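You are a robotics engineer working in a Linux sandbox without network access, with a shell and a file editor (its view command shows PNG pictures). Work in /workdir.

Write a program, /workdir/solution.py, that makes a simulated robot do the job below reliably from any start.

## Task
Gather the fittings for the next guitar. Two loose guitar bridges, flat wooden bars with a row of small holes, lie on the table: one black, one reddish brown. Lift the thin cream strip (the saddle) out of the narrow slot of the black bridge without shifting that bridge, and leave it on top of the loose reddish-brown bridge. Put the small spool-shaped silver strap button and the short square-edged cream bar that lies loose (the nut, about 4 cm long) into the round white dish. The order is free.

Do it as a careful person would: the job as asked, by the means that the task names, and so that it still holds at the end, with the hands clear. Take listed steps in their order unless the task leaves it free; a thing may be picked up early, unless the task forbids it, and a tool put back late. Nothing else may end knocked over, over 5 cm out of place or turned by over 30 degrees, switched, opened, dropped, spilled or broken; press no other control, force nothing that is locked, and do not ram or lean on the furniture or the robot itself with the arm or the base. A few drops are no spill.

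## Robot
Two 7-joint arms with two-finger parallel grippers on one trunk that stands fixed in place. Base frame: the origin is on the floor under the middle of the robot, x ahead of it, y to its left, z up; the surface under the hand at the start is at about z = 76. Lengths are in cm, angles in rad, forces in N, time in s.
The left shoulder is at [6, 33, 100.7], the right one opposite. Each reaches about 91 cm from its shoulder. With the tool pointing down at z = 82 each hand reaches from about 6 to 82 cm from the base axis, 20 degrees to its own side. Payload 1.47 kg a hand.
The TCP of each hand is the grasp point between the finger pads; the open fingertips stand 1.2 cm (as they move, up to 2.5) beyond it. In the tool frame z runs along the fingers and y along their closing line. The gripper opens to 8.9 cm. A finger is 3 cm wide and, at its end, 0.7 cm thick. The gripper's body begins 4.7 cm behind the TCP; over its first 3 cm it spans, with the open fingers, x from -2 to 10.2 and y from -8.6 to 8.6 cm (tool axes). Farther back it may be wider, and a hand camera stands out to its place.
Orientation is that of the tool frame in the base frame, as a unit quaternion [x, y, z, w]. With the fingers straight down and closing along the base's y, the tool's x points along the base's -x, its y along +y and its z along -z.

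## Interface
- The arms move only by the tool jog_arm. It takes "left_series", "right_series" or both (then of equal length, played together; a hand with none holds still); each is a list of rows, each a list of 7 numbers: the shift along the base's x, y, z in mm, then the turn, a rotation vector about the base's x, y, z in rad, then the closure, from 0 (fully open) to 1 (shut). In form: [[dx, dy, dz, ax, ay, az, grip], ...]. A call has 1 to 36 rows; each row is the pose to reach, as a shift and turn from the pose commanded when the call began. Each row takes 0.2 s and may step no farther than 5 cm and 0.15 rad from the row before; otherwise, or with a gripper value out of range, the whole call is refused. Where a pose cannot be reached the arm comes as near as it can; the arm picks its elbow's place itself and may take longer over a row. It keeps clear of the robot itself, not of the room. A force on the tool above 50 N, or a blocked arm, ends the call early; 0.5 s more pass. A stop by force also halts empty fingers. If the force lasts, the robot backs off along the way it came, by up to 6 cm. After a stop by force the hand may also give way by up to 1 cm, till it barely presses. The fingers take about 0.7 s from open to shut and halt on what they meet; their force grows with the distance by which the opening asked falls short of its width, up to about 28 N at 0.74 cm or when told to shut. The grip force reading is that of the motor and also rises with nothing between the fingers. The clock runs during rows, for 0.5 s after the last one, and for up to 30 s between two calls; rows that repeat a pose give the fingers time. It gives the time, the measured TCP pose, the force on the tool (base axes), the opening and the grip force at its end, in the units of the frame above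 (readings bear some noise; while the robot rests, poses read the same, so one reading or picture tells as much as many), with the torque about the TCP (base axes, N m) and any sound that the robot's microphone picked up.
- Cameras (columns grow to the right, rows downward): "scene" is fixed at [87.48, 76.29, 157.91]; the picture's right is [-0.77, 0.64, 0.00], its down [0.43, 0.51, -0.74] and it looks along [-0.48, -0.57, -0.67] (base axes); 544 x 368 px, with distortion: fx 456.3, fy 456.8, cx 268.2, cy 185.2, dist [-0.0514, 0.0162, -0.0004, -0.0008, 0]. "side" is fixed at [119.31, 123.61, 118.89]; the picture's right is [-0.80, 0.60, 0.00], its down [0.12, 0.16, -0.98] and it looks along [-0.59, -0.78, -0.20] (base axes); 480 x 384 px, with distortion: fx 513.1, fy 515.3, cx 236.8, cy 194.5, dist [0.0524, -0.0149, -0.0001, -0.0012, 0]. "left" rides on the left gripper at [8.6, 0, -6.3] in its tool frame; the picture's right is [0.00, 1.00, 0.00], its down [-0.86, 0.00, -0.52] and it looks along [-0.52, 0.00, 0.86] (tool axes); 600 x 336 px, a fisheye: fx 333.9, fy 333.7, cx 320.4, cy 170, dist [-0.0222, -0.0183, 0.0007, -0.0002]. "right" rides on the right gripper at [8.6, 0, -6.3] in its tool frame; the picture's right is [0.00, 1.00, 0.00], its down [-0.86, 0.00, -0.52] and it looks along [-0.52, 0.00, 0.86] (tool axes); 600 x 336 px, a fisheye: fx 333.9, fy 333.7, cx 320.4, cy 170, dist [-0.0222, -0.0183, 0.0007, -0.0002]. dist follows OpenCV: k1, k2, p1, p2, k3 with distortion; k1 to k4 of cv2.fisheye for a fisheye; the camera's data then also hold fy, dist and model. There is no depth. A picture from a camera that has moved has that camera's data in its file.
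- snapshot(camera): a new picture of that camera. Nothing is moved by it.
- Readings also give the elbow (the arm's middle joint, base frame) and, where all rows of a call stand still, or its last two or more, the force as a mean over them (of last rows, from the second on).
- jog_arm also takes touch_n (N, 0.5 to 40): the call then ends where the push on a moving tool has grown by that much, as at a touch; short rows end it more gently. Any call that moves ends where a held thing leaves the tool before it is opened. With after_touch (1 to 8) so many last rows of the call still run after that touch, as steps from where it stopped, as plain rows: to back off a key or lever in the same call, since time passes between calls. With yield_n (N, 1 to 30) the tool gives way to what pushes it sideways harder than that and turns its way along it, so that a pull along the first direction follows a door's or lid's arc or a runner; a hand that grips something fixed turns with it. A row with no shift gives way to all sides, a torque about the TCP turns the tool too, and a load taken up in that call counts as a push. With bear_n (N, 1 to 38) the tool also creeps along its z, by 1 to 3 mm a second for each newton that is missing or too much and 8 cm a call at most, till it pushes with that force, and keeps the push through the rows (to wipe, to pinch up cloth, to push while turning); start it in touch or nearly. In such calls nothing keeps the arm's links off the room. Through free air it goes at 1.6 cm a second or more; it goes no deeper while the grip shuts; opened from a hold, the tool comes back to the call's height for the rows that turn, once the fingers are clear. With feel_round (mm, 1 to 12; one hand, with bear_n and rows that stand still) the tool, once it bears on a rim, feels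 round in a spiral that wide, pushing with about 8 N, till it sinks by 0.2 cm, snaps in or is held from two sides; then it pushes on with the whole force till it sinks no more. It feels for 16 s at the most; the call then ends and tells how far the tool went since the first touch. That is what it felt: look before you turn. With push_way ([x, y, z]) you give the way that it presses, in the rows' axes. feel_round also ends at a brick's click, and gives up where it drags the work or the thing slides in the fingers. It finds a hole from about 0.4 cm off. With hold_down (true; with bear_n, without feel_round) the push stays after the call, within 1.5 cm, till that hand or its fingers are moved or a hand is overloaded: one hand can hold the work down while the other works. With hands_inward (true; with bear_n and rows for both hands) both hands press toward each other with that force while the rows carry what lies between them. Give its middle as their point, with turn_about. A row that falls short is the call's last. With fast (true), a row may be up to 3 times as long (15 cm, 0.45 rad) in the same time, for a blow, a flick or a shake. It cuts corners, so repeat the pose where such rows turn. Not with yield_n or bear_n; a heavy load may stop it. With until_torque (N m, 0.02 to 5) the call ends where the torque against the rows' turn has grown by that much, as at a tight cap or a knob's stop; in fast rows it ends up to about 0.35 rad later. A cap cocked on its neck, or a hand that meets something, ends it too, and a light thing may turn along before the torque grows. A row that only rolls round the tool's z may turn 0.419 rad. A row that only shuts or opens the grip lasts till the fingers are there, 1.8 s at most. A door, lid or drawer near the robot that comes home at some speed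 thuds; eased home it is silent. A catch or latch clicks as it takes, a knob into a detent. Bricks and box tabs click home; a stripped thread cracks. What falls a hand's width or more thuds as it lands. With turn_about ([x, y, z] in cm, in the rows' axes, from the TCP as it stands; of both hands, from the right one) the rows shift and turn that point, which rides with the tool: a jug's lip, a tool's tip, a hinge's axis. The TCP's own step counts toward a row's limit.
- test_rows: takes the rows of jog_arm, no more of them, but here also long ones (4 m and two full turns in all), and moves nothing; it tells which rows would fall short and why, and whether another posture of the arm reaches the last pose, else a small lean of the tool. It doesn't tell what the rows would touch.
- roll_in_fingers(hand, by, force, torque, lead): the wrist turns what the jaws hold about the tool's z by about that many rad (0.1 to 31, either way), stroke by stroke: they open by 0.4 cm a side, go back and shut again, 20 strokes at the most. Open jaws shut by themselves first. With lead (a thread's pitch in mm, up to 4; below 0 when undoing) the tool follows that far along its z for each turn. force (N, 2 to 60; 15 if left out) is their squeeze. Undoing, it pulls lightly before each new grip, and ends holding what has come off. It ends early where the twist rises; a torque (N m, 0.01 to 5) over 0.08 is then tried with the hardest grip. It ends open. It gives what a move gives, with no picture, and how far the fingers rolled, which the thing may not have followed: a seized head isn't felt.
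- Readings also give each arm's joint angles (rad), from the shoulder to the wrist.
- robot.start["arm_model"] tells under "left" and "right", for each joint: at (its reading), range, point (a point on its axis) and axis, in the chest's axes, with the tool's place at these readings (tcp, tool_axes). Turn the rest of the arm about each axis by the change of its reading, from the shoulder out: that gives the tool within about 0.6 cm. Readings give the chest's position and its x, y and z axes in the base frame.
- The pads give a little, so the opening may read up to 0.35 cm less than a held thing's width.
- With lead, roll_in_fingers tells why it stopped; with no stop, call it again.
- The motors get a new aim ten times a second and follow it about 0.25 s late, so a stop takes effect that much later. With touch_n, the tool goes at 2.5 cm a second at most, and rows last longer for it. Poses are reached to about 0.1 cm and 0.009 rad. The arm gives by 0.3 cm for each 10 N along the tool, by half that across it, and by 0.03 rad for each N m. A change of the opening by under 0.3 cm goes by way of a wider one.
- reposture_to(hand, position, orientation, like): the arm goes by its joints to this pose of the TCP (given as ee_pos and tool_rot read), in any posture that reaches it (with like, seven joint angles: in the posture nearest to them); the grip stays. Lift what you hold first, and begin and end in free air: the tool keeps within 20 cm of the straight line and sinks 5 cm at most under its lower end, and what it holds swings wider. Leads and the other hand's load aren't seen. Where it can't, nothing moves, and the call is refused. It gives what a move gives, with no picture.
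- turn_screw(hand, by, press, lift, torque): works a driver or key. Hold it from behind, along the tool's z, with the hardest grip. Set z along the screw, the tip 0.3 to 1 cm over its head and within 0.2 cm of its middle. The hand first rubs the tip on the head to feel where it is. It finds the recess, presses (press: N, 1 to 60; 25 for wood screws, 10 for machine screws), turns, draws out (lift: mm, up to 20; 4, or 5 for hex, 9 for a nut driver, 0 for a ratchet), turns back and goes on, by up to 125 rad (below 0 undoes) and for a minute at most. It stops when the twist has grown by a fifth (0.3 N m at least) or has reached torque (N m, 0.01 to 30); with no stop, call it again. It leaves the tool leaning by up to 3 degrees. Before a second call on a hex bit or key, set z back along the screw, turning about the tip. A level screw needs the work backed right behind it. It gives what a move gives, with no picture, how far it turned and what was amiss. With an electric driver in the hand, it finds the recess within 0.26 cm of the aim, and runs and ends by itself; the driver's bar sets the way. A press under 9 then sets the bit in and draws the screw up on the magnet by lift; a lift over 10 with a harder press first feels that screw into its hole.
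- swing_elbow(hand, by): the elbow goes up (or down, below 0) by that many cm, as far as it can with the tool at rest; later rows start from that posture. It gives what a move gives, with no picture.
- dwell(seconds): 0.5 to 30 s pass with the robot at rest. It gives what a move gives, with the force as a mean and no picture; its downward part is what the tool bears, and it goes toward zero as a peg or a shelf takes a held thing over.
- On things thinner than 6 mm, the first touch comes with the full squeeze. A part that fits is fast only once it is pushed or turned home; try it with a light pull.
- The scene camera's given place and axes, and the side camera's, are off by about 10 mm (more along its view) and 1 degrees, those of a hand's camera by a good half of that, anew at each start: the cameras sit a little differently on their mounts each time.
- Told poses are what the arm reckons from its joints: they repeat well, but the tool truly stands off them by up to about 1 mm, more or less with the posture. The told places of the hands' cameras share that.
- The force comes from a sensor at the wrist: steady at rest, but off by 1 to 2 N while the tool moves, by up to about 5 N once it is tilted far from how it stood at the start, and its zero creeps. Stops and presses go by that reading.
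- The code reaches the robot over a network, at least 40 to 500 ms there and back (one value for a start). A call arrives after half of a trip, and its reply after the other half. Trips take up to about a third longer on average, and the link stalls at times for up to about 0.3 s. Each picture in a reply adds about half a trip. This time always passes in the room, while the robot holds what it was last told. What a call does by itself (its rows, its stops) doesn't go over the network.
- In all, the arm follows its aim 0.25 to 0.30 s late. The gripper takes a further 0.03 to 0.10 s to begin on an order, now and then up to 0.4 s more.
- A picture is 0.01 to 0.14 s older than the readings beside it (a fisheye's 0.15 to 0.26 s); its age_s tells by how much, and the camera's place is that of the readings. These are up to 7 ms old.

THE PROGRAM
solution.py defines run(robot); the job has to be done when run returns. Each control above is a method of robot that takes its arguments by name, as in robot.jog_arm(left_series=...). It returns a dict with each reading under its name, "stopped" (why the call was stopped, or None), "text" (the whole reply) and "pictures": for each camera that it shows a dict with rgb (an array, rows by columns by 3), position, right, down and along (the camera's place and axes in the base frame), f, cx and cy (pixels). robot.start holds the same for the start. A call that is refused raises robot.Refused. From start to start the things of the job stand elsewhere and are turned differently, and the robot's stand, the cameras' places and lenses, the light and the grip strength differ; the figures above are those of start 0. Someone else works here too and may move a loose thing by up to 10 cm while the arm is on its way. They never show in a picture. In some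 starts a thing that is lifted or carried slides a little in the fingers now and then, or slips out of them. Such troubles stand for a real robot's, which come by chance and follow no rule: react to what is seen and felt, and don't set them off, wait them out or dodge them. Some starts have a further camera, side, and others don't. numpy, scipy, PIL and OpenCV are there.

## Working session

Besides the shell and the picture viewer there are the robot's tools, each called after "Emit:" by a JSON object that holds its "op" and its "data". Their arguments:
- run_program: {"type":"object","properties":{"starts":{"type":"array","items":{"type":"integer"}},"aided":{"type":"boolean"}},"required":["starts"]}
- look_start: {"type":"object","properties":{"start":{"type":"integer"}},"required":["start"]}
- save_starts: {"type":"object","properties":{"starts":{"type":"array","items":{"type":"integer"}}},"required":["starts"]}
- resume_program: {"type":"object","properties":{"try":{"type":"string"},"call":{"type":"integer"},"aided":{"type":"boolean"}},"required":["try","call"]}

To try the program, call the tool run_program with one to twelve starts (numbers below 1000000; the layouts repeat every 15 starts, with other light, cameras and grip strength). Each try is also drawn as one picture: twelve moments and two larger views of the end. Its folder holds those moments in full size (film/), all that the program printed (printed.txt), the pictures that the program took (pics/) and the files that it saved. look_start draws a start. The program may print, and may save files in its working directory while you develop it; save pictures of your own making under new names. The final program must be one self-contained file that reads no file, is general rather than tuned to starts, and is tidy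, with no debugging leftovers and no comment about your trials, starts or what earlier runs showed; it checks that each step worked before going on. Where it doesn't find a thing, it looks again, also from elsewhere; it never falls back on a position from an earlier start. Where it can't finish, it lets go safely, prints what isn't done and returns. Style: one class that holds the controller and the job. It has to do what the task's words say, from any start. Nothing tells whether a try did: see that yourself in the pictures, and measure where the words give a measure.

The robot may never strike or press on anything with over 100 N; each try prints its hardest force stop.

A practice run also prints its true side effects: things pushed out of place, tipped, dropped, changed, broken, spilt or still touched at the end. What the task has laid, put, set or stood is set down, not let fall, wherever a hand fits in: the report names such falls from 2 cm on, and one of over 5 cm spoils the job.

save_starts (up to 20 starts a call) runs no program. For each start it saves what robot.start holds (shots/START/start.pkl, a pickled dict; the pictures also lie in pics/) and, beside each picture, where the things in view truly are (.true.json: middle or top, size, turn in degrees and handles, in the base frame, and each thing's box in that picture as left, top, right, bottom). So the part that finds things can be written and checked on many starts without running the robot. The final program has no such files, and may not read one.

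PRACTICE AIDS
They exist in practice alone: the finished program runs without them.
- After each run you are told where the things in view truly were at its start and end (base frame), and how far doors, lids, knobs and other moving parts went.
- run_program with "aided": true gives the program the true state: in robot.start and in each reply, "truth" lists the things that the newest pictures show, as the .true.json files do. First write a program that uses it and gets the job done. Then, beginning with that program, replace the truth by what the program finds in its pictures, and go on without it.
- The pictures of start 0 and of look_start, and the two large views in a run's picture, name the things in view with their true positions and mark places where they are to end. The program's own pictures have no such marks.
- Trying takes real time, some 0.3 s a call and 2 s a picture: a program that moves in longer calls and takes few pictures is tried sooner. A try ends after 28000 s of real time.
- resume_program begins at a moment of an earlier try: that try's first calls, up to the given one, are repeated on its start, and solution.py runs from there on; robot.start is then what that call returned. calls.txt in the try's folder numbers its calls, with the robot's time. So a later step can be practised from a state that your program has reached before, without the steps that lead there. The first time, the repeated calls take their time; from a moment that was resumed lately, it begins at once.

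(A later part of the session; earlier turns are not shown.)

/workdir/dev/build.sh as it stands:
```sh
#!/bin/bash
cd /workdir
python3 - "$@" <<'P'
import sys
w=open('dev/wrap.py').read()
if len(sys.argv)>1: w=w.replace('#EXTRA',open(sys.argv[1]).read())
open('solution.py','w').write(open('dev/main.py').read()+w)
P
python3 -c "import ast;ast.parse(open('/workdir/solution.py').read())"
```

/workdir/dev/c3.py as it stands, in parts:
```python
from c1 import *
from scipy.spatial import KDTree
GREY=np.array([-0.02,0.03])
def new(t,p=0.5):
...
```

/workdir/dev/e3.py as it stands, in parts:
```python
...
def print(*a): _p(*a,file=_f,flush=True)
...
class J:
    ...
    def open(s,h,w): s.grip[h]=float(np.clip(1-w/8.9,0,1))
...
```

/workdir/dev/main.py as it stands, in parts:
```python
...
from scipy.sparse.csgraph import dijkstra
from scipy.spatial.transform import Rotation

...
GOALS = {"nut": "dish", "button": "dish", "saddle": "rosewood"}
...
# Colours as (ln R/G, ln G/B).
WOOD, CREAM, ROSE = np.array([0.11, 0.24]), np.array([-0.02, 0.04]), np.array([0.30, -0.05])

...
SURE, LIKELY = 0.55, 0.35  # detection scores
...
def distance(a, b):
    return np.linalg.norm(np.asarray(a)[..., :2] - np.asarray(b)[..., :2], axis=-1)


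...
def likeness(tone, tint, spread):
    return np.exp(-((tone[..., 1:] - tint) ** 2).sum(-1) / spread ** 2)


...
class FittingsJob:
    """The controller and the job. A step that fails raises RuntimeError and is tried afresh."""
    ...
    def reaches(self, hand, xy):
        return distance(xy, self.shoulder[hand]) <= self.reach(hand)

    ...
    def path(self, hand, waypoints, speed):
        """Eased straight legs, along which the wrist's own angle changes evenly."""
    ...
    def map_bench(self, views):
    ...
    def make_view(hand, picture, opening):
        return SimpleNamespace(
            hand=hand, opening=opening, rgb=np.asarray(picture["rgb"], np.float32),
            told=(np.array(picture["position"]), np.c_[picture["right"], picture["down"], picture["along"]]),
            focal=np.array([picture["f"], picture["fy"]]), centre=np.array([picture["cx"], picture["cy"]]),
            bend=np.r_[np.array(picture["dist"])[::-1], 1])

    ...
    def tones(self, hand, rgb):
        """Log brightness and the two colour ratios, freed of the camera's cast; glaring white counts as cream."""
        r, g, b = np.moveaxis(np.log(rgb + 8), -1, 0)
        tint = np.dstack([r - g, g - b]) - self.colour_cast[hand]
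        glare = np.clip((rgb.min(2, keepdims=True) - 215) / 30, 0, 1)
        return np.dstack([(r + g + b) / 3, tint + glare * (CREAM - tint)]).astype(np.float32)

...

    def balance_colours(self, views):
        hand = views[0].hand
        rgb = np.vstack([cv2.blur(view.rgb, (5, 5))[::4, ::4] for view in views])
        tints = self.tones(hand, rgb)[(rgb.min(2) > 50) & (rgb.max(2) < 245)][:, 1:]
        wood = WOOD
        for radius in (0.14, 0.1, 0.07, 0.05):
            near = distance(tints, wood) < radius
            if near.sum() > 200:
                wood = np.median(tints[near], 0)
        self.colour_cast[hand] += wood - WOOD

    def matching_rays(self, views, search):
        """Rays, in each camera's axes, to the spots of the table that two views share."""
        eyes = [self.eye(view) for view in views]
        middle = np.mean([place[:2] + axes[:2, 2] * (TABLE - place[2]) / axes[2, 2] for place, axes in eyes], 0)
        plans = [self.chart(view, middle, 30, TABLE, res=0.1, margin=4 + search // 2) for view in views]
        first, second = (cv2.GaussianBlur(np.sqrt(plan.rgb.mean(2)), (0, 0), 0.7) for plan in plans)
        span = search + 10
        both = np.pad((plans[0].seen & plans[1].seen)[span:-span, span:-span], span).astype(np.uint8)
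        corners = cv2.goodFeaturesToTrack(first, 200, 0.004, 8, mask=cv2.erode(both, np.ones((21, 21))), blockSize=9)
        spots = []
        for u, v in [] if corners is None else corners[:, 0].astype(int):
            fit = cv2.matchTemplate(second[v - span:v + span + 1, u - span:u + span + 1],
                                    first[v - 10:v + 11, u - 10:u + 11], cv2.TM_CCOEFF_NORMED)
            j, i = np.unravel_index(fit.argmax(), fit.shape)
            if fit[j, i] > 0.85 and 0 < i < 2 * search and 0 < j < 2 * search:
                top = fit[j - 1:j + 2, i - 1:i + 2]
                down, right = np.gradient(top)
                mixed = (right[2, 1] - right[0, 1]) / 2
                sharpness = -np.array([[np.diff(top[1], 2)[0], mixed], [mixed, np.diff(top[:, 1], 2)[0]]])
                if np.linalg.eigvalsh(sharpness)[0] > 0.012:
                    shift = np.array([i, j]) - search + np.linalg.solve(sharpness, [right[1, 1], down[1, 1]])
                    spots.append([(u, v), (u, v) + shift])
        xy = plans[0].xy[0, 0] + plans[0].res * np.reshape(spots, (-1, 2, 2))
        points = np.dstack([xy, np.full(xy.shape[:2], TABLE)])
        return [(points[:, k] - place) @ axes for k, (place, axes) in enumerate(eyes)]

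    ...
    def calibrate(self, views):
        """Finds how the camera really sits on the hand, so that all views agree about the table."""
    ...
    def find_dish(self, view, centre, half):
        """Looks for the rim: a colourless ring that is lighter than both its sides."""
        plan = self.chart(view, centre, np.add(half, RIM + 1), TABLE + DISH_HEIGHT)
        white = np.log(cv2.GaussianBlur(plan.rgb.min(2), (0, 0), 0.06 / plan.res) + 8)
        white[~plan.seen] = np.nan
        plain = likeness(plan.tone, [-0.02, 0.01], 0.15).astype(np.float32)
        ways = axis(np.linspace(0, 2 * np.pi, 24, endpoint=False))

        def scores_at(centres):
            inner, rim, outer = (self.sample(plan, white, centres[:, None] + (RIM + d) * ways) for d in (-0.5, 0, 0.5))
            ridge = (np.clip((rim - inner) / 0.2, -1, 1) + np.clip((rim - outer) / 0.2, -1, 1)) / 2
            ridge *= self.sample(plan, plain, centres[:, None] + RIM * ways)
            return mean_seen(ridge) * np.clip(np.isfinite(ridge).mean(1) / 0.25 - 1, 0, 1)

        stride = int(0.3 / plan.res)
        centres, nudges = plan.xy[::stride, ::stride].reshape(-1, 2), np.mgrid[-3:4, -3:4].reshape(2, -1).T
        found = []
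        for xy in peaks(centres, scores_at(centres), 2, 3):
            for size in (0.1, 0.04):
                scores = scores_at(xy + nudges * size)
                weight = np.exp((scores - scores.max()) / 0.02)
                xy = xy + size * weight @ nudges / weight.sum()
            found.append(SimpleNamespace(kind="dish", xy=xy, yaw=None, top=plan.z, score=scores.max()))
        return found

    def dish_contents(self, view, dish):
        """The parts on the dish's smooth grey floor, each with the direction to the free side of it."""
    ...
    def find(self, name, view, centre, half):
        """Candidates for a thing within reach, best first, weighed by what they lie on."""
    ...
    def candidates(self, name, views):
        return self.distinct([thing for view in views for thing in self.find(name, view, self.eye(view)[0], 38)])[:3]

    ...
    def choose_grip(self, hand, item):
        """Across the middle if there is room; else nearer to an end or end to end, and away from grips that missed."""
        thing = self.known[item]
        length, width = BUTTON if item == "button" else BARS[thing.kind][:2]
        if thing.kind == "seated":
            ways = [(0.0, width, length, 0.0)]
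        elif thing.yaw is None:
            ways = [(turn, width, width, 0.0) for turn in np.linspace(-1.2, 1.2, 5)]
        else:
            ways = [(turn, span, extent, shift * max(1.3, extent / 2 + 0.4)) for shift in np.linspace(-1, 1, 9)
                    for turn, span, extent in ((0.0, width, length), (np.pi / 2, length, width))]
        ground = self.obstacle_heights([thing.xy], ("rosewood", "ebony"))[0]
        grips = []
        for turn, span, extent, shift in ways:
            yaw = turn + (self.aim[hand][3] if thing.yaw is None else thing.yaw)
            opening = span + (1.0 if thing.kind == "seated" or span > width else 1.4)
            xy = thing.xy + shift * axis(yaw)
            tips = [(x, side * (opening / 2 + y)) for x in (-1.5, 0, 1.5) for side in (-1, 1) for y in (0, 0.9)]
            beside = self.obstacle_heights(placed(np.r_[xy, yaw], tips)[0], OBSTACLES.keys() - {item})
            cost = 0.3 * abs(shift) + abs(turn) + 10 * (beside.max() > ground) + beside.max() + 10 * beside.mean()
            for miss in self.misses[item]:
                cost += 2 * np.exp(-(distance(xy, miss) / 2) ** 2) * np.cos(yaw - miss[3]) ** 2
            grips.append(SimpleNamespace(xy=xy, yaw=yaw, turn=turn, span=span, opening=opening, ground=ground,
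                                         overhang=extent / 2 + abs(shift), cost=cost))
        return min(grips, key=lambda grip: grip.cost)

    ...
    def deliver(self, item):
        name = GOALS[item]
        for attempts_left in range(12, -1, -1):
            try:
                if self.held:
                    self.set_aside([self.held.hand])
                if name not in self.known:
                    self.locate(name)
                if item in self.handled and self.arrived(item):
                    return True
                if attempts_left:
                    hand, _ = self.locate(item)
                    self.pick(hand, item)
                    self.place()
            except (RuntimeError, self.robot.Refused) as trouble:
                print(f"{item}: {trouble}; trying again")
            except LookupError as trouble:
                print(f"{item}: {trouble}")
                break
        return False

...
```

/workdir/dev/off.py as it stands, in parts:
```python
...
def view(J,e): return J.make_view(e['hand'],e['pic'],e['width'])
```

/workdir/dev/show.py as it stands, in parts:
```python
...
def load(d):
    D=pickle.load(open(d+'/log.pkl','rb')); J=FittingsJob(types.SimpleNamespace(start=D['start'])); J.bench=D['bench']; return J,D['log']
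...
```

```bash
cd /workdir; python - <<'E'
s=open('dev/main.py').read()
a=s.index("    def balance_colours(self, views):"); b=s.index("    def matching_rays(")
s=s[:a]+'''    def balance_colours(self, views):
        """Finds the cast that best explains both the bench's wood and the grey of floor and paper."""
        hand = views[0].hand
        rgb = np.vstack([cv2.blur(view.rgb, (5, 5))[::8, ::8] for view in views])
        tints = self.tones(hand, rgb)[(rgb.min(2) > 50) & (rgb.min(2) < 215)][:, 1:]
        casts, tree = np.mgrid[-0.3:0.3:25j, -0.3:0.3:25j].reshape(2, -1).T, KDTree(tints)
        woody, grey = (tree.query_ball_point(casts + tint, radius, return_length=True)
                       for tint, radius in ((WOOD, 0.04), (GREY, 0.07)))
        wood = WOOD + casts[(woody * (grey + 1)).argmax()]
        for radius in (0.07, 0.05):
            wood = np.median(tints[distance(tints, wood) < radius], 0)
        self.colour_cast[hand] += wood - WOOD

'''+s[b:]
s=s.replace("from scipy.spatial.transform import Rotation","from scipy.spatial import KDTree\nfrom scipy.spatial.transform import Rotation")
s=s.replace("WOOD, CREAM, ROSE = np.array([0.11, 0.24]), np.array([-0.02, 0.04]), np.array([0.30, -0.05])",
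"WOOD, ROSE, CREAM, GREY = np.array([(0.11, 0.24), (0.30, -0.05), (-0.02, 0.04), (-0.02, 0.02)])")
s=s.replace("plain = likeness(plan.tone, [-0.02, 0.01], 0.15)","plain = likeness(plan.tone, GREY, 0.15)")
s=s.replace("""            for miss in self.misses[item]:
""","""            cost += 20 * (not self.reaches(hand, xy))
            for miss in self.misses[item]:
""")
s=s.replace("for attempts_left in range(12, -1, -1):","for attempts_left in range(15, -1, -1):")
open('dev/main.py','w').write(s)
E
diff dev/main_v3.py dev/main.py; bash dev/build.sh; cat dev/sum.py; cat dev/show.py
```

```text
14a15
> from scipy.spatial import KDTree
30c31
< WOOD, CREAM, ROSE = np.array([0.11, 0.24]), np.array([-0.02, 0.04]), np.array([0.30, -0.05])
---
> WOOD, ROSE, CREAM, GREY = np.array([(0.11, 0.24), (0.30, -0.05), (-0.02, 0.04), (-0.02, 0.02)])
439a441
>         """Finds the cast that best explains both the bench's wood and the grey of floor and paper."""
441,447c443,450
<         rgb = np.vstack([cv2.blur(view.rgb, (5, 5))[::4, ::4] for view in views])
<         tints = self.tones(hand, rgb)[(rgb.min(2) > 50) & (rgb.max(2) < 245)][:, 1:]
<         wood = WOOD
<         for radius in (0.14, 0.1, 0.07, 0.05):
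<             near = distance(tints, wood) < radius
<             if near.sum() > 200:
<                 wood = np.median(tints[near], 0)
---
>         rgb = np.vstack([cv2.blur(view.rgb, (5, 5))[::8, ::8] for view in views])
>         tints = self.tones(hand, rgb)[(rgb.min(2) > 50) & (rgb.min(2) < 215)][:, 1:]
>         casts, tree = np.mgrid[-0.3:0.3:25j, -0.3:0.3:25j].reshape(2, -1).T, KDTree(tints)
>         woody, grey = (tree.query_ball_point(casts + tint, radius, return_length=True)
>                        for tint, radius in ((WOOD, 0.04), (GREY, 0.07)))
>         wood = WOOD + casts[(woody * (grey + 1)).argmax()]
>         for radius in (0.07, 0.05):
>             wood = np.median(tints[distance(tints, wood) < radius], 0)
652c655
<         plain = likeness(plan.tone, [-0.02, 0.01], 0.15).astype(np.float32)
---
>         plain = likeness(plan.tone, GREY, 0.15).astype(np.float32)
882a886
>             cost += 20 * (not self.reaches(hand, xy))
1049c1053
<         for attempts_left in range(12, -1, -1):
---
>         for attempts_left in range(15, -1, -1):
import sys,glob,re
for d in sorted(glob.glob('runs/'+sys.argv[1]+'*'),key=lambda d:int(d.split('start')[1])):
    L=open(d+'/dev.txt').read().splitlines()
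    print(d[5:],'looks',sum(' look ' in l for l in L),L[-1][:8], open(d+'/printed.txt').read().strip().replace('\n',' / ')[:400])
    for l in L:
        if re.search('FAIL|REPOST|ASIDE|DROPPED',l) or ('CALIB' in l and ('None' in l or max(abs(float(x)) for x in l.rsplit('[',1)[1][:-1].split())>0.15)): print('    ',l[:200])
# show.py run n n n : views of a dev run
import sys,pickle,types; sys.path.insert(0,'dev')
from main import *
from PIL import Image
def load(d):
    D=pickle.load(open(d+'/log.pkl','rb')); J=FittingsJob(types.SimpleNamespace(start=D['start'])); J.bench=D['bench']; return J,D['log']
def at(J,e,L=None):
    last=L[-1] if L else e
    J.camera_fix=dict(last['fix']); J.colour_cast=dict(last['cast']); J.held=e['held']; J.known=dict(e['known'])
    return J.make_view(e['hand'],e['pic'],e['width'])
if __name__=='__main__':
    T=[];d=None
    for a in sys.argv[1:]:
        if not a.isdigit(): d='runs/'+a; J,L=load(d); continue
        im=np.array(L[int(a)]['pic']['rgb']).copy(); cv2.putText(im,d[5:]+' '+a,(30,15),0,0.5,(255,0,0)); T.append(im)
    c=2 if len(T)<=6 else 3
    T+=[T[0]*0]*(-len(T)%c)
    Image.fromarray(np.vstack([np.hstack(T[k:k+c]) for k in range(0,len(T),c)])).save('/tmp/m.png')
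```

Emit:
{"op": "run_program", "data": {"starts": [5013,7041,7099,7039,7027,7002,7081,7046], "aided": true}}

```text
start 5013: the program ran to its end; ended at 215 s after 122 calls; force stops 0; side effects: none; picture: runs/022_start5013/film.png
truly, at the start (base frame, cm): bone saddle middle [74.2, 15.3, 77.1], turned -33.0 degrees; rosewood bridge middle [50.6, 2.9, 76.4], turned 16.0 degrees; strap button middle [42.0, -29.0, 76.7], turned -100.0 degrees; glue dish middle [55.0, -27.3, 77.7], turned 33.0 degrees; bone nut middle [60.7, -18.8, 76.3], turned 59.0 degrees; ebony bridge middle [73.9, 14.7, 76.7], turned -33.0 degrees; notebook cover middle [69.0, 57.9, 77.0], turned to -0.0 degrees (shut 0.0, open 170.0); black notebook middle [69.0, 57.9, 76.5], turned 8.0 degrees; glue brush middle [68.5, -54.0, 76.8], turned 92.0 degrees
truly, at the end (base frame, cm): bone saddle middle [50.6, 2.8, 77.3], turned -165.0 degrees; rosewood bridge middle [50.6, 2.9, 76.4], turned 16.0 degrees; strap button middle [62.1, -33.3, 77.5], turned -134.0 degrees; glue dish middle [61.9, -33.5, 77.7], turned 33.0 degrees; bone nut middle [63.0, -34.3, 77.1], turned 52.0 degrees; ebony bridge middle [73.9, 14.7, 76.7], turned -33.0 degrees; notebook cover middle [69.0, 57.9, 77.0], turned to -0.0 degrees (shut 0.0, open 170.0); glue brush middle [68.5, -54.0, 76.8], turned 92.0 degrees; black notebook middle [69.0, 57.9, 76.5], turned 8.0 degrees; moisture meter key middle [71.6, -75.4, 78.2], slid to -0.0 (shut 0.0, open 0.2); moisture meter middle [72.1, -73.5, 77.1], turned 75.0 degrees; beeswax block middle [82.0, -69.0, 77.0], turned 60.0 degrees
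truly, parts that move: notebook cover turns from 0 (shut) to 170 (open) degrees: -0 at the start, -0 to -0 on the way, -0 at the end; moisture meter key slides from 0 (shut) to 2 (open) mm: -0 at the start, -0 to -0 on the way, -0 at the end
All three fittings are in place.

start 7041: the program ran to its end; ended at 210 s after 122 calls; force stops 0; side effects: none; picture: runs/022_start7041/film.png
truly, at the start (base frame, cm): bone saddle middle [74.2, 20.3, 77.1], turned -33.0 degrees; rosewood bridge middle [48.6, 5.7, 76.4], turned -80.0 degrees; strap button middle [41.5, 8.6, 76.7], turned 95.0 degrees; glue dish middle [57.8, -12.1, 77.7], turned -139.0 degrees; bone nut middle [40.0, -8.7, 76.3], turned -31.0 degrees; ebony bridge middle [73.9, 19.7, 76.7], turned -33.0 degrees; paper note middle [69.8, 8.3, 76.2], its own corners [[67.8, 2.9, 76.0], [74.9, 5.8, 76.1], [71.7, 13.6, 76.3], [64.6, 10.8, 76.0]], 100% lying open; pebble middle [75.1, 9.7, 76.9], turned 50.0 degrees; bridge pin middle [79.0, 9.7, 76.6], turned 25.0 degrees; pebble middle [81.8, 11.9, 76.9], turned 0.0 degrees
truly, at the end (base frame, cm): bone saddle middle [48.5, 5.8, 77.3], turned -79.0 degrees; rosewood bridge middle [48.6, 5.7, 76.4], turned -80.0 degrees; strap button middle [58.2, -12.2, 77.5], turned 137.0 degrees; glue dish middle [57.8, -12.1, 77.7], turned -139.0 degrees; bone nut middle [57.2, -12.9, 77.1], turned -43.0 degrees; ebony bridge middle [73.8, 19.7, 76.7], turned -33.0 degrees; notebook cover middle [69.0, 62.9, 77.0], turned to -0.0 degrees (shut 0.0, open 170.0); black notebook middle [69.0, 62.9, 76.5], turned 8.0 degrees; moisture meter key middle [71.6, -70.4, 78.2], slid to -0.0 (shut 0.0, open 0.2); moisture meter middle [72.1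, -68.5, 77.1], turned 75.0 degrees; glue brush middle [68.5, -49.0, 76.8], turned 92.0 degrees; beeswax block middle [82.0, -64.0, 77.0], turned 60.0 degrees; felt buffing block middle [82.0, -74.0, 77.5], turned 20.0 degrees
truly, parts that move: notebook cover turns from 0 (shut) to 170 (open) degrees: -0 at the start, -0 to -0 on the way, -0 at the end; moisture meter key slides from 0 (shut) to 2 (open) mm: -0 at the start, -0 to -0 on the way, -0 at the end
All three fittings are in place.

start 7099: the program ran to its end; ended at 198 s after 119 calls; force stops 0; side effects: none; picture: runs/022_start7099/film.png
truly, at the start (base frame, cm): bone saddle middle [74.2, 20.3, 77.1], turned -33.0 degrees; rosewood bridge middle [55.0, 9.9, 76.4], turned -180.0 degrees; strap button middle [61.4, -14.9, 76.7], turned -126.0 degrees; glue dish middle [54.4, 2.3, 77.7], turned -15.0 degrees; bone nut middle [46.7, -30.9, 76.3], turned 49.0 degrees; ebony bridge middle [73.9, 19.7, 76.7], turned -33.0 degrees; notebook cover middle [69.0, 62.9, 77.0], turned to -0.0 degrees (shut 0.0, open 170.0); black notebook middle [69.0, 62.9, 76.5], turned 8.0 degrees
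truly, at the end (base frame, cm): bone saddle middle [55.6, 9.8, 77.3], turned 180.0 degrees; rosewood bridge middle [55.0, 9.9, 76.4], turned -180.0 degrees; strap button middle [53.9, 2.5, 77.5], turned -98.0 degrees; glue dish middle [54.3, 2.3, 77.7], turned -15.0 degrees; bone nut middle [55.5, 2.0, 77.1], turned 74.0 degrees; ebony bridge middle [73.8, 19.7, 76.7], turned -34.0 degrees; notebook cover middle [69.0, 62.9, 77.0], turned to -0.0 degrees (shut 0.0, open 170.0); black notebook middle [69.0, 62.9, 76.5], turned 8.0 degrees; moisture meter key middle [71.6, -70.4, 78.2], slid to -0.0 (shut 0.0, open 0.2); glue brush middle [68.5, -49.0, 76.8], turned 92.0 degrees; moisture meter middle [72.1, -68.5, 77.1], turned 75.0 degrees; beeswax block middle [82.0, -64.0, 77.0], turned 60.0 degrees; felt buffing block middle [82.0, -74.0, 77.5], turned 20.0 degrees
truly, parts that move: notebook cover turns from 0 (shut) to 170 (open) degrees: -0 at the start, -0 to -0 on the way, -0 at the end; moisture meter key slides from 0 (shut) to 2 (open) mm: -0 at the start, -0 to -0 on the way, -0 at the end
All three fittings are in place.

start 7039: the program ran to its end; ended at 180 s after 119 calls; force stops 0; side effects: none; picture: runs/022_start7039/film.png
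truly, at the start (base frame, cm): bone saddle middle [74.2, 20.3, 77.1], turned -33.0 degrees; rosewood bridge middle [55.0, 9.9, 76.4], turned -180.0 degrees; strap button middle [61.4, -14.9, 76.7], turned -126.0 degrees; glue dish middle [54.4, 2.3, 77.7], turned -15.0 degrees; bone nut middle [46.7, -30.9, 76.3], turned 49.0 degrees; ebony bridge middle [73.9, 19.7, 76.7], turned -33.0 degrees; notebook cover middle [69.0, 62.9, 77.0], turned to -0.0 degrees (shut 0.0, open 170.0); black notebook middle [69.0, 62.9, 76.5], turned 8.0 degrees
truly, at the end (base frame, cm): bone saddle middle [55.5, 10.0, 77.3], turned -179.0 degrees; rosewood bridge middle [55.0, 9.9, 76.4], turned -180.0 degrees; strap button middle [54.2, 2.5, 77.5], turned -97.0 degrees; glue dish middle [54.3, 2.3, 77.7], turned -16.0 degrees; bone nut middle [55.4, 2.2, 77.1], turned 84.0 degrees; ebony bridge middle [73.9, 19.8, 76.7], turned -33.0 degrees; notebook cover middle [69.0, 62.9, 77.0], turned to -0.0 degrees (shut 0.0, open 170.0); black notebook middle [69.0, 62.9, 76.5], turned 8.0 degrees; moisture meter key middle [71.6, -70.4, 78.2], slid to -0.0 (shut 0.0, open 0.2); moisture meter middle [72.1, -68.5, 77.1], turned 75.0 degrees; glue brush middle [68.5, -49.0, 76.8], turned 92.0 degrees; beeswax block middle [82.0, -64.0, 77.0], turned 60.0 degrees; felt buffing block middle [82.0, -74.0, 77.5], turned 20.0 degrees
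truly, parts that move: notebook cover turns from 0 (shut) to 170 (open) degrees: -0 at the start, -0 to -0 on the way, -0 at the end; moisture meter key slides from 0 (shut) to 2 (open) mm: -0 at the start, -0 to -0 on the way, -0 at the end
All three fittings are in place.

start 7027: the program ran to its end; ended at 181 s after 119 calls; force stops 0; side effects: none; picture: runs/022_start7027/film.png
truly, at the start (base frame, cm): bone saddle middle [69.2, 15.3, 77.1], turned -33.0 degrees; rosewood bridge middle [47.4, 3.6, 76.4], turned -2.0 degrees; strap button middle [50.0, -6.5, 76.7], turned -28.0 degrees; glue dish middle [58.4, -34.0, 77.7], turned -20.0 degrees; bone nut middle [42.9, -7.7, 76.3], turned -142.0 degrees; ebony bridge middle [68.9, 14.7, 76.7], turned -33.0 degrees; notebook cover middle [64.0, 57.9, 77.0], turned to -0.0 degrees (shut 0.0, open 170.0); black notebook middle [64.0, 57.9, 76.5], turned 8.0 degrees
truly, at the end (base frame, cm): bone saddle middle [47.4, 3.7, 77.3], turned 179.0 degrees; rosewood bridge middle [47.4, 3.6, 76.4], turned -2.0 degrees; strap button middle [58.3, -34.0, 77.5], turned 5.0 degrees; glue dish middle [58.4, -34.2, 77.7], turned -20.0 degrees; bone nut middle [58.5, -35.2, 77.1], turned -173.0 degrees; ebony bridge middle [68.8, 14.7, 76.7], turned -33.0 degrees; notebook cover middle [64.0, 57.9, 77.0], turned to -0.0 degrees (shut 0.0, open 170.0); black notebook middle [64.0, 57.9, 76.5], turned 8.0 degrees; glue brush middle [63.5, -54.0, 76.8], turned 92.0 degrees; moisture meter key middle [66.6, -75.4, 78.2], slid to -0.0 (shut 0.0, open 0.2); moisture meter middle [67.1, -73.5, 77.1], turned 75.0 degrees; beeswax block middle [77.0, -69.0, 77.0], turned 60.0 degrees; felt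 buffing block middle [77.0, -79.0, 77.5], turned 20.0 degrees
truly, parts that move: notebook cover turns from 0 (shut) to 170 (open) degrees: -0 at the start, -0 to -0 on the way, -0 at the end; moisture meter key slides from 0 (shut) to 2 (open) mm: -0 at the start, -0 to -0 on the way, -0 at the end
All three fittings are in place.

start 7002: the program ran to its end; ended at 203 s after 123 calls; force stops 0; side effects: none; picture: runs/022_start7002/film.png
truly, at the start (base frame, cm): bone saddle middle [69.2, 10.3, 77.1], turned -33.0 degrees; rosewood bridge middle [31.6, -6.6, 76.4], turned -76.0 degrees; strap button middle [46.6, -11.0, 76.7], turned -128.0 degrees; glue dish middle [54.4, -28.5, 77.7], turned -68.0 degrees; bone nut middle [34.4, -37.7, 76.3], turned -53.0 degrees; ebony bridge middle [68.9, 9.7, 76.7], turned -33.0 degrees; notebook cover middle [64.0, 52.9, 77.0], turned to -0.0 degrees (shut 0.0, open 170.0); black notebook middle [64.0, 52.9, 76.5], turned 8.0 degrees; glue brush middle [63.5, -59.0, 76.8], turned 92.0 degrees
truly, at the end (base frame, cm): bone saddle middle [31.6, -7.0, 77.3], turned 104.0 degrees; rosewood bridge middle [31.6, -6.6, 76.4], turned -76.0 degrees; strap button middle [54.9, -28.2, 77.5], turned 144.0 degrees; glue dish middle [54.4, -28.5, 77.7], turned -68.0 degrees; bone nut middle [53.9, -29.0, 77.1], turned -37.0 degrees; ebony bridge middle [68.9, 9.8, 76.7], turned -33.0 degrees; glue brush middle [63.5, -59.0, 76.8], turned 92.0 degrees; notebook cover middle [64.0, 52.9, 77.0], turned to -0.0 degrees (shut 0.0, open 170.0); black notebook middle [64.0, 52.9, 76.5], turned 8.0 degrees; moisture meter key middle [66.6, -80.4, 78.2], slid to -0.0 (shut 0.0, open 0.2); moisture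 meter middle [67.1, -78.5, 77.1], turned 75.0 degrees; beeswax block middle [77.0, -74.0, 77.0], turned 60.0 degrees; felt buffing block middle [77.0, -84.0, 77.5], turned 20.0 degrees
truly, parts that move: notebook cover turns from 0 (shut) to 170 (open) degrees: -0 at the start, -0 to -0 on the way, -0 at the end; moisture meter key slides from 0 (shut) to 2 (open) mm: -0 at the start, -0 to -0 on the way, -0 at the end
All three fittings are in place.

start 7081: the program ran to its end; ended at 195 s after 120 calls; force stops 0; side effects: none; picture: runs/022_start7081/film.png
truly, at the start (base frame, cm): bone saddle middle [69.2, 10.3, 77.1], turned -33.0 degrees; rosewood bridge middle [35.8, -19.1, 76.4], turned -112.0 degrees; strap button middle [38.4, -2.6, 76.7], turned 70.0 degrees; glue dish middle [46.1, -25.8, 77.7], turned 178.0 degrees; bone nut middle [32.1, -0.5, 76.3], turned 138.0 degrees; ebony bridge middle [68.9, 9.7, 76.7], turned -33.0 degrees; notebook cover middle [64.0, 52.9, 77.0], turned to -0.0 degrees (shut 0.0, open 170.0); black notebook middle [64.0, 52.9, 76.5], turned 8.0 degrees; glue brush middle [63.5, -59.0, 76.8], turned 92.0 degrees; paper note middle [79.0, -12.0, 76.1], its own corners [[76.9, -18.2, 76.0], [85.3, -13.7, 76.1], [81.1, -5.8, 76.0], [72.7, -10.2, 76.1]], 100% lying open; top bracing plan middle [87.9, -30.2, 76.0], its own corners [[67.1, -51.3, 76.0], [108.1, -51.8, 76.0], [108.7, -9.2, 76.0], [67.6, -8.7, 76.0]], 100% lying open; paper note middle [64.8, -1.7, 76.2], its own corners [[62.8, -7.1, 76.0], [69.9, -4.2, 76.1], [66.7, 3.6, 76.3], [59.6, 0.8, 76.0]], 100% lying open; pebble middle [70.1, -0.3, 76.9], turned 50.0 degrees; bridge pin middle [74.0, -0.3, 76.6], turned 25.0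 degrees
truly, at the end (base frame, cm): bone saddle middle [35.8, -19.0, 77.3], turned -112.0 degrees; rosewood bridge middle [35.8, -19.1, 76.4], turned -112.0 degrees; strap button middle [46.8, -25.6, 77.5], turned 95.0 degrees; glue dish middle [46.0, -25.8, 77.7], turned 177.0 degrees; bone nut middle [45.2, -26.1, 77.1], turned 98.0 degrees; ebony bridge middle [68.8, 9.7, 76.7], turned -33.0 degrees; glue brush middle [63.5, -59.0, 76.8], turned 92.0 degrees; notebook cover middle [64.0, 52.9, 77.0], turned to -0.0 degrees (shut 0.0, open 170.0); black notebook middle [64.0, 52.9, 76.5], turned 8.0 degrees; moisture meter key middle [66.6, -80.4, 78.2], slid to -0.0 (shut 0.0, open 0.2); moisture meter middle [67.1, -78.5, 77.1], turned 75.0 degrees; beeswax block middle [77.0, -74.0, 77.0], turned 60.0 degrees; felt buffing block middle [77.0, -84.0, 77.5], turned 20.0 degrees
truly, parts that move: notebook cover turns from 0 (shut) to 170 (open) degrees: -0 at the start, -0 to -0 on the way, -0 at the end; moisture meter key slides from 0 (shut) to 2 (open) mm: -0 at the start, -0 to -0 on the way, -0 at the end
All three fittings are in place.

start 7046: the program ran to its end; ended at 232 s after 121 calls; force stops 0; side effects: none; picture: runs/022_start7046/film.png
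truly, at the start (base frame, cm): bone saddle middle [69.2, 20.3, 77.1], turned -33.0 degrees; rosewood bridge middle [50.1, -5.7, 76.4], turned -62.0 degrees; strap button middle [30.2, -6.8, 76.7], turned -118.0 degrees; glue dish middle [43.7, -25.1, 77.7], turned 75.0 degrees; bone nut middle [48.4, -33.5, 76.3], turned -11.0 degrees; ebony bridge middle [68.9, 19.7, 76.7], turned -33.0 degrees; notebook cover middle [64.0, 62.9, 77.0], turned to -0.0 degrees (shut 0.0, open 170.0); black notebook middle [64.0, 62.9, 76.5], turned 8.0 degrees; glue brush middle [63.5, -49.0, 76.8], turned 92.0 degrees; top bracing plan middle [87.9, -20.2, 76.0], its own corners [[67.1, -41.3, 76.0], [108.1, -41.8, 76.0], [108.7, 0.8, 76.0], [67.6, 1.3, 76.0]], 100% lying open
truly, at the end (base frame, cm): bone saddle middle [50.1, -5.9, 77.3], turned 118.0 degrees; rosewood bridge middle [50.1, -5.7, 76.4], turned -62.0 degrees; strap button middle [43.9, -24.9, 77.5], turned -178.0 degrees; glue dish middle [43.8, -25.3, 77.7], turned 74.0 degrees; bone nut middle [43.9, -26.4, 77.1], turned 0.0 degrees; ebony bridge middle [68.8, 19.7, 76.7], turned -33.0 degrees; notebook cover middle [64.0, 62.9, 77.0], turned to -0.0 degrees (shut 0.0, open 170.0); black notebook middle [64.0, 62.9, 76.5], turned 8.0 degrees; moisture meter key middle [66.6, -70.4, 78.2], slid to -0.0 (shut 0.0, open 0.2); moisture meter middle [67.1, -68.5, 77.1], turned 75.0 degrees; glue brush middle [63.5, -49.0, 76.8], turned 92.0 degrees; beeswax block middle [77.0, -64.0, 77.0], turned 60.0 degrees; felt buffing block middle [77.0, -74.0, 77.5], turned 20.0 degrees
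truly, parts that move: notebook cover turns from 0 (shut) to 170 (open) degrees: -0 at the start, -0 to -0 on the way, -0 at the end; moisture meter key slides from 0 (shut) to 2 (open) mm: -0 at the start, -0 to -0 on the way, -0 at the end
All three fittings are in place.
```

```bash
cd /workdir; python dev/sum.py 022; grep -n -B6 -A5 "TRUTH glue dish" runs/022_start5013/dev.txt | cut -c1-170 | head -30; python - <<'E'
import glob,re
for d in sorted(glob.glob('runs/022_*')):
    L=open(d+'/dev.txt').read().splitlines(); tag=None; sc={}
    for l in L:
        m=re.search(r'look \d+ (\w+)',l)
        if m: tag=m.group(1)
        m=re.search(r'find (\w+) \d+ [a-z ]+ ([\d.]+)',l)
        if m and tag in('look_closely','place'): sc.setdefault(m.group(1),[]).append(float(m.group(2)))
    print(d[9:],{k:min(v) for k,v in sc.items()})
E
```

```text
022_start5013 looks 26  214.6 E All three fittings are in place.
       26.7 REPOSTURE right [62.   -6.   99.    4.78]
022_start7002 looks 26  202.5 E All three fittings are in place.
      176.3 REPOSTURE left [31.94 -8.3  90.55 -4.47]
      191.3 REPOSTURE right [ 52.25 -26.51  89.5    2.46]
022_start7027 looks 26  181.4 E All three fittings are in place.
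        8.6 REPOSTURE right [62.  -6.  99.  -1.5]
      120.5 CALIB left [-0.37 -0.26  0.36 -0.2   0.51  0.02] [68, 48, 33, 60, 30, 64, 81, 59, 52, 58, 51, 61] [0.   0.09 0.61]
022_start7039 looks 26  179.8 E All three fittings are in place.
       15.5 REPOSTURE right [ 44.91 -33.18  86.6   -2.29]
022_start7041 looks 26  210.3 E All three fittings are in place.
        0.0 REPOSTURE left [ 48.01  62.99 104.     1.53]
       38.8 REPOSTURE right [39.99 -8.78 81.11 -3.68]
022_start7046 looks 26  232.3 E All three fittings are in place.
        3.2 REPOSTURE right [ 30. -12. 106.   0.]
      216.8 REPOSTURE right [ 40.77 -25.45  89.5   -3.12]
022_start7081 looks 26  195.0 E All three fittings are in place.
        2.5 REPOSTURE right [ 30. -12. 106.   0.]
      183.3 REPOSTURE right [ 46.7  -28.92  89.5   -1.4 ]
022_start7099 looks 26  197.9 E All three fittings are in place.
       17.6 REPOSTURE right [ 44.79 -33.22  86.6   -2.29]
19-         find button 0 button 0.78 [ 41.99 -29.02] err(+0.02,-0.01,0.0)
20-         find button 1 button 0.93 [ 42.07 -29.  ] err(-0.01,+0.07,0.0)
21-         find button 2 button 0.98 [ 42.08 -29.05] err(+0.04,+0.09,-2.0)
22-         find button 3 
23-  53.2 look 4 look_closely right [ 59.27 -21.44  86.6   -2.1 ] q [ 0.3   0.36 -0.1  -0.86] w 2.48
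24-         find nut 4 nut 0.89 [ 60.8  -18.88] err(-0.02,-0.12,-0.0)
25:  55.9    TRUTH glue dish [55.0, -27.3, 77.7] 33.0 -> [61.2, -32.9, 77.7] 36.0 0
26-  55.9 look 5 line_up right [ 60.8  -18.88  81.11  -2.11] q [ 0.36  0.51 -0.12 -0.84] w 2.27
27-         bars nut nut 0.91 [ 60.81 -18.83] err(+0.03,-0.11,0.2)
28-  61.5 touch pick [ 60.79 -18.87  78.5   -2.11] off -0.01
29-         closed 0.91
30-  67.1 HELD nut 0.91
31:  69.6    TRUTH glue dish [61.2, -32.9, 77.7] 36.0 -> [61.6, -33.4, 77.7] 35.0 0
32-  69.6    TRUTH bone nut [60.7, -18.8, 76.3] 59.0 -> [55.5, -27.7, 80.7] 52.0 0
33-  69.6 look 6 place right [ 55.58 -27.64  82.98  -2.25] q [ 0.27  0.29 -0.17 -0.84] w 0.88
34-         find dish 6 dish 0.92 [ 61.71 -33.33] err(+0.13,-0.01)
35-  72.4    TRUTH bone nut [55.5, -27.7, 80.7] 52.0 -> [62.0, -33.7, 80.7] 45.0 0
36-  72.4 look 7 place right [ 62.06 -33.68  82.98  -2.36] q [ 0.16  0.47 -0.2  -0.89] w 0.88
37-         find dish 7 dish 0.94 [ 61.8  -33.37] err(+0.18,-0.09)
38-  79.0 touch set_down [ 62.16 -33.72  79.42  -2.35] off 0.04
39:  84.4    TRUTH glue dish [61.6, -33.4, 77.7] 35.0 -> [61.9, -33.5, 77.7] 33.0 0
40-  84.4    TRUTH bone nut [62.0, -33.7, 80.7] 45.0 -> [62.3, -33.8, 77.1] 45.0 0
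41-  84.4 look 8 look_closely right [ 59.7  -35.51  89.5   -2.35] q [ 0.14  0.3  -0.21 -0.9 ] w 2.48
42-         find dish 8 dish 0.93 [ 62.05 -33.64] err(+0.05,-0.20)
43-  84.4 ARRIVED nut True
44-  87.8 look 9 look_closely right [ 41.46 -31.99  87.5   -1.78] q [ 0.19 -0.25 -0.16 -1.3 ] w 2.48
start5013 {'nut': 0.89, 'dish': 0.92, 'button': 0.96, 'saddle': 0.94, 'rosewood': 0.84}
start7002 {'nut': 0.94, 'dish': 0.72, 'button': 0.95, 'saddle': 0.91, 'rosewood': 0.84}
start7027 {'nut': 0.97, 'dish': 0.75, 'button': 0.97, 'saddle': 0.95, 'rosewood': 0.84}
start7039 {'nut': 0.79, 'dish': 0.99, 'button': 1.0, 'saddle': 0.94, 'rosewood': 0.84}
start7041 {'nut': 0.97, 'dish': 0.99, 'button': 0.98, 'saddle': 0.9, 'rosewood': 0.84}
start7046 {'nut': 0.93, 'dish': 0.93, 'button': 0.99, 'saddle': 0.94, 'rosewood': 0.84}
start7081 {'nut': 0.78, 'dish': 0.91, 'button': 0.98, 'saddle': 0.94, 'rosewood': 0.84}
start7099 {'nut': 0.95, 'dish': 0.99, 'button': 0.99, 'saddle': 0.83, 'rosewood': 0.84}
```

```bash
cd /workdir; cat > dev/c4.py <<'E'
import sys,glob,pickle,types; sys.path.insert(0,'dev')
from main import *
np.set_printoptions(precision=2,suppress=True)
NAMES={'nut':'bone nut','saddle':'bone saddle','rosewood':'rosewood bridge','dish':'glue dish','button':'strap button'}
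seed=int(sys.argv[1]); rng=np.random.default_rng(seed)
for d in sorted(glob.glob('runs/022_*'))[seed%2::2]:
  D=pickle.load(open(d+'/log.pkl','rb')); L=D['log']
  for trial in range(2):
    J=FittingsJob(types.SimpleNamespace(start=D['start']))
    for h in ('right','left'):
        E=[e for e in L if e['hand']==h]
        c=rng.uniform(-.15,.15,2); g=np.exp([c[0]-L[-1]['cast'][h][0],0,-(c[1]-L[-1]['cast'][h][1])]); ex=rng.uniform(.75,1.2); g=g/g.prod()**(1/3)*ex
        bl,no=rng.uniform(0.2,0.8),rng.uniform(0,3)
        def V(e):
            p=dict(e['pic']); a=cv2.GaussianBlur(np.asarray(p['rgb'],np.float32),(0,0),bl)
            p['rgb']=np.where(a.max(2,keepdims=True)>0,np.clip(a*g+rng.normal(0,no,a.shape),1,255),0).round(); return J.make_view(h,p,e['width'])
        J.held=None; J.handled=set(); views=[V(e) for e in E[:4]]
        J.calibrate(views); J.balance_colours(views); J.map_bench(views)
        out=f"{d[14:]} {h[0]} c{c} ex{ex:.2f} bl{bl:.1f} n{no:.1f} dc{J.colour_cast[h]-c} bench{J.bench.sum()/D['bench'].sum():.2f}"; bad=[]; mins={}
        for name in (('dish','rosewood','nut','button') if h=='right' else ('saddle',)):
            J.known={}; C=J.candidates(name,views); t=E[3]['truth'].get(NAMES[name])
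            if t and (not C or distance(C[0].xy,t['centre'])>1.5): bad.append(f'survey {name} {[(round(float(x.score),2),round(float(distance(x.xy,t["centre"])),1)) for x in C]}')
        first=set()
        for k,e in enumerate(E[4:]):
            if e['tag'] not in('look_closely','place'): continue
            J.held=e['held']; J.known=dict(e['known']); v=V(e); T=e['truth']
            name=min(NAMES,key=lambda n:distance(T[NAMES[n]]['centre'],e['tcp'])+(99 if n in GOALS and (n in first or J.held) else 0)-(1 if n not in GOALS else 0) if NAMES[n] in T else 999)
            if name in GOALS: first.add(name)
            t=T[NAMES[name]]; F=J.find(name,v,np.array(t['centre'][:2]),13)
            sc=F[0].score if F and distance(F[0].xy,t['centre'])<0.8 else 0
            mins[name]=min(mins.get(name,1),round(float(sc),2))
            if name=='dish' and sc and not J.held:
                got=set(J.dish_contents(v,F[0])); want={n for n in('nut','button') if distance(T[NAMES[n]]['centre'],t['centre'])<2.5}
                if got!=want: bad.append(f'contents {got} want {want}')
        print(out,mins,'BAD' if bad or min(mins.values())<SURE else '',bad or '',flush=True)
E
(python dev/c4.py 0 > /tmp/c40.txt 2>&1 & python dev/c4.py 1 > /tmp/c41.txt 2>&1; wait); cat /tmp/c40.txt /tmp/c41.txt
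```

```text
5013 r c[ 0.04 -0.07] ex0.77 bl0.2 n2.4 dc[0.   0.01] bench0.98 {'nut': 0.89, 'dish': 0.93, 'button': 0.99}  
5013 l c[-0.04  0.03] ex1.09 bl0.7 n1.5 dc[0. 0.] bench1.00 {'saddle': 0.92, 'rosewood': 0.84}  
5013 r c[-0.15  0.09] ex1.19 bl0.6 n0.2 dc[0.01 0.  ] bench1.00 {'nut': 0.9, 'dish': 0.9, 'button': 0.98}  
5013 l c[-0.09  0.02] ex0.92 bl0.4 n0.3 dc[0.01 0.  ] bench1.02 {'saddle': 0.92, 'rosewood': 0.84}  
7027 r c[ 0.08 -0.14] ex0.78 bl0.8 n0.6 dc[-0.01  0.  ] bench0.99 {'nut': 0.69, 'dish': 0.79, 'button': 0.97}  
7027 l c[0.09 0.12] ex0.97 bl0.6 n2.9 dc[-0.   -0.01] bench1.00 {'saddle': 0.94, 'rosewood': 0.84}  
7027 r c[-0.07 -0.13] ex1.01 bl0.5 n0.5 dc[0.   0.01] bench0.99 {'nut': 0.93, 'dish': 0.7, 'button': 0.97}  
7027 l c[ 0.08 -0.14] ex1.02 bl0.5 n2.6 dc[-0.    0.01] bench1.00 {'saddle': 0.94, 'rosewood': 0.84}  
7041 r c[-0.03  0.13] ex1.13 bl0.6 n0.4 dc[0.02 0.02] bench0.86 {'nut': 0.97, 'dish': 0.96, 'button': 0.97}  
7041 l c[-0.11 -0.01] ex0.88 bl0.8 n2.1 dc[0.01 0.  ] bench0.87 {'saddle': 0.9, 'rosewood': 0.84}  
7041 r c[ 0.05 -0.05] ex0.93 bl0.3 n2.4 dc[-0.  0.] bench0.99 {'nut': 0.95, 'dish': 0.98, 'button': 0.99}  
7041 l c[-0.13 -0.01] ex1.10 bl0.5 n0.9 dc[0.01 0.01] bench1.00 {'saddle': 0.89, 'rosewood': 0.84}  
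7081 r c[ 0.09 -0.07] ex0.98 bl0.7 n0.1 dc[-0.  0.] bench0.98 {'nut': 0.77, 'dish': 0.93, 'button': 0.98}  
7081 l c[-0.01  0.01] ex1.00 bl0.7 n2.2 dc[ 0. -0.] bench1.00 {'saddle': 0.92, 'rosewood': 0.84}  
7081 r c[ 0.1  -0.03] ex1.13 bl0.7 n0.0 dc[-0.  0.] bench0.98 {'nut': 0.8, 'dish': 0.93, 'button': 0.98}  
7081 l c[0.04 0.02] ex0.93 bl0.3 n2.7 dc[-0. -0.] bench1.00 {'saddle': 0.9, 'rosewood': 0.0} BAD 
7002 r c[0.   0.14] ex0.81 bl0.8 n0.9 dc[-0.   -0.01] bench0.98 {'nut': 0.92, 'dish': 0.81, 'button': 0.95}  
7002 l c[0.08 0.01] ex0.92 bl0.2 n2.7 dc[-0. -0.] bench1.00 {'saddle': 0.89, 'rosewood': 0.84}  
7002 r c[-0.1  -0.04] ex1.01 bl0.2 n1.7 dc[0. 0.] bench0.98 {'nut': 0.94, 'dish': 0.62, 'button': 0.96}  
7002 l c[-0.05  0.09] ex0.78 bl0.5 n2.8 dc[ 0.   -0.01] bench1.00 {'saddle': 0.88, 'rosewood': 0.84}  
7039 r c[0.11 0.04] ex0.96 bl0.7 n0.4 dc[-0.  0.] bench0.86 {'nut': 0.71, 'dish': 0.99, 'button': 1}  
7039 l c[0.06 0.01] ex1.14 bl0.6 n1.4 dc[-0.    0.01] bench0.88 {'saddle': 0.96, 'rosewood': 0.84}  
7039 r c[0.02 0.02] ex1.05 bl0.6 n1.3 dc[0.   0.01] bench0.80 {'nut': 0.9, 'dish': 0.99, 'button': 0.99}  
7039 l c[-0.13 -0.09] ex1.04 bl0.7 n2.1 dc[0.01 0.01] bench0.82 {'saddle': 0.83, 'rosewood': 0.84}  
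7046 r c[0.05 0.13] ex0.97 bl0.8 n1.7 dc[-0.   -0.01] bench1.00 {'nut': 0.9, 'dish': 0.95, 'button': 0.98}  
7046 l c[-0.06  0.14] ex0.97 bl0.8 n0.8 dc[ 0.   -0.01] bench1.00 {'saddle': 0.91, 'rosewood': 0.84}  
7046 r c[0.07 0.08] ex0.89 bl0.3 n1.1 dc[-0.   -0.01] bench0.99 {'nut': 0.91, 'dish': 0.95, 'button': 0.97}  
7046 l c[-0.07  0.12] ex0.82 bl0.5 n1.1 dc[ 0.   -0.01] bench1.00 {'saddle': 0.9, 'rosewood': 0.84}  
7099 r c[-0.11  0.09] ex0.99 bl0.4 n1.5 dc[ 0.   -0.01] bench0.99 {'nut': 0.92, 'dish': 0.99, 'button': 0.98}  
7099 l c[-0.05 -0.07] ex1.08 bl0.7 n1.7 dc[0. 0.] bench1.00 {'saddle': 0.83, 'rosewood': 0.84}  
7099 r c[-0.05  0.07] ex1.14 bl0.3 n2.2 dc[0.01 0.01] bench0.72 {'nut': 0.94, 'dish': 0.98, 'button': 0.97}  
7099 l c[ 0.13 -0.06] ex0.79 bl0.6 n0.0 dc[-0.01 -0.  ] bench0.73 {'saddle': 0.81, 'rosewood': 0.67}  
```

```bash
cd /workdir; python - <<'E'
import glob,re,numpy as np
sc={}
for d in sorted(glob.glob('runs/*_start*')):
    if d<'runs/008' : continue
    try: L=open(d+'/dev.txt').read().splitlines()
    except: continue
    tag=None
    for l in L:
        m=re.search(r'look \d+ (\w+)',l)
        if m: tag=m.group(1)
        m=re.search(r'find (\w+) (\d+) [a-z ]+ ([\d.]+).*?err\(([-+.\d]+),([-+.\d]+)',l)
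        if m and tag in('look_closely','place') and np.hypot(float(m.group(4)),float(m.group(5)))<1: sc.setdefault(m.group(1),[]).append((float(m.group(3)),d[5:],m.group(2),tag))
for k,v in sc.items():
    v.sort(); print(k,len(v),np.percentile([x[0] for x in v],[1,5,25,50]).round(2),v[:7])
E
```

```text
nut 121 [0.55 0.58 0.84 0.89] [(0.41, '010_start43', '7', 'look_closely'), (0.55, '010_start43', '23', 'look_closely'), (0.55, '010_start43', '8', 'look_closely'), (0.56, '010_start43', '31', 'look_closely'), (0.57, '010_start43', '11', 'look_closely'), (0.57, '010_start43', '34', 'look_closely'), (0.58, '010_start43', '37', 'look_closely')]
dish 436 [0.78 0.88 0.94 0.97] [(0.72, '022_start7002', '6', 'place'), (0.73, '022_start7002', '7', 'place'), (0.75, '022_start7027', '6', 'place'), (0.76, '022_start7002', '12', 'place'), (0.78, '022_start7002', '11', 'place'), (0.79, '010_start31', '10', 'place'), (0.8, '022_start7027', '11', 'place')]
button 98 [0.81 0.87 0.94 0.96] [(0.13, '009_start43', '0', 'look_closely'), (0.83, '011_start43', '24', 'look_closely'), (0.85, '009_start43', '21', 'look_closely'), (0.86, '010_start30', '19', 'look_closely'), (0.86, '010_start43', '56', 'look_closely'), (0.87, '009_start30', '26', 'look_closely'), (0.88, '010_start36', '17', 'look_closely')]
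saddle 186 [0.32 0.35 0.7  0.88] [(0.24, '009_start33', '67', 'look_closely'), (0.28, '009_start33', '38', 'look_closely'), (0.33, '009_start30', '43', 'look_closely'), (0.33, '009_start30', '57', 'look_closely'), (0.34, '009_start31', '41', 'look_closely'), (0.34, '009_start31', '44', 'look_closely'), (0.34, '009_start31', '49', 'look_closely')]
rosewood 240 [0.5  0.5  0.77 0.84] [(0.5, '009_start39', '38', 'place'), (0.5, '009_start43', '69', 'place'), (0.5, '009_start43', '70', 'place'), (0.5, '009_start43', '71', 'place'), (0.5, '009_start43', '72', 'place'), (0.5, '009_start43', '73', 'place'), (0.5, '009_start43', '74', 'place')]
```

```bash
cd /workdir; cp dev/main.py solution.py; md5sum solution.py; awk 'length>120' solution.py | wc -l
```

```text
f8e1653db67edf3cb716fd343a4d8045  solution.py
0
```

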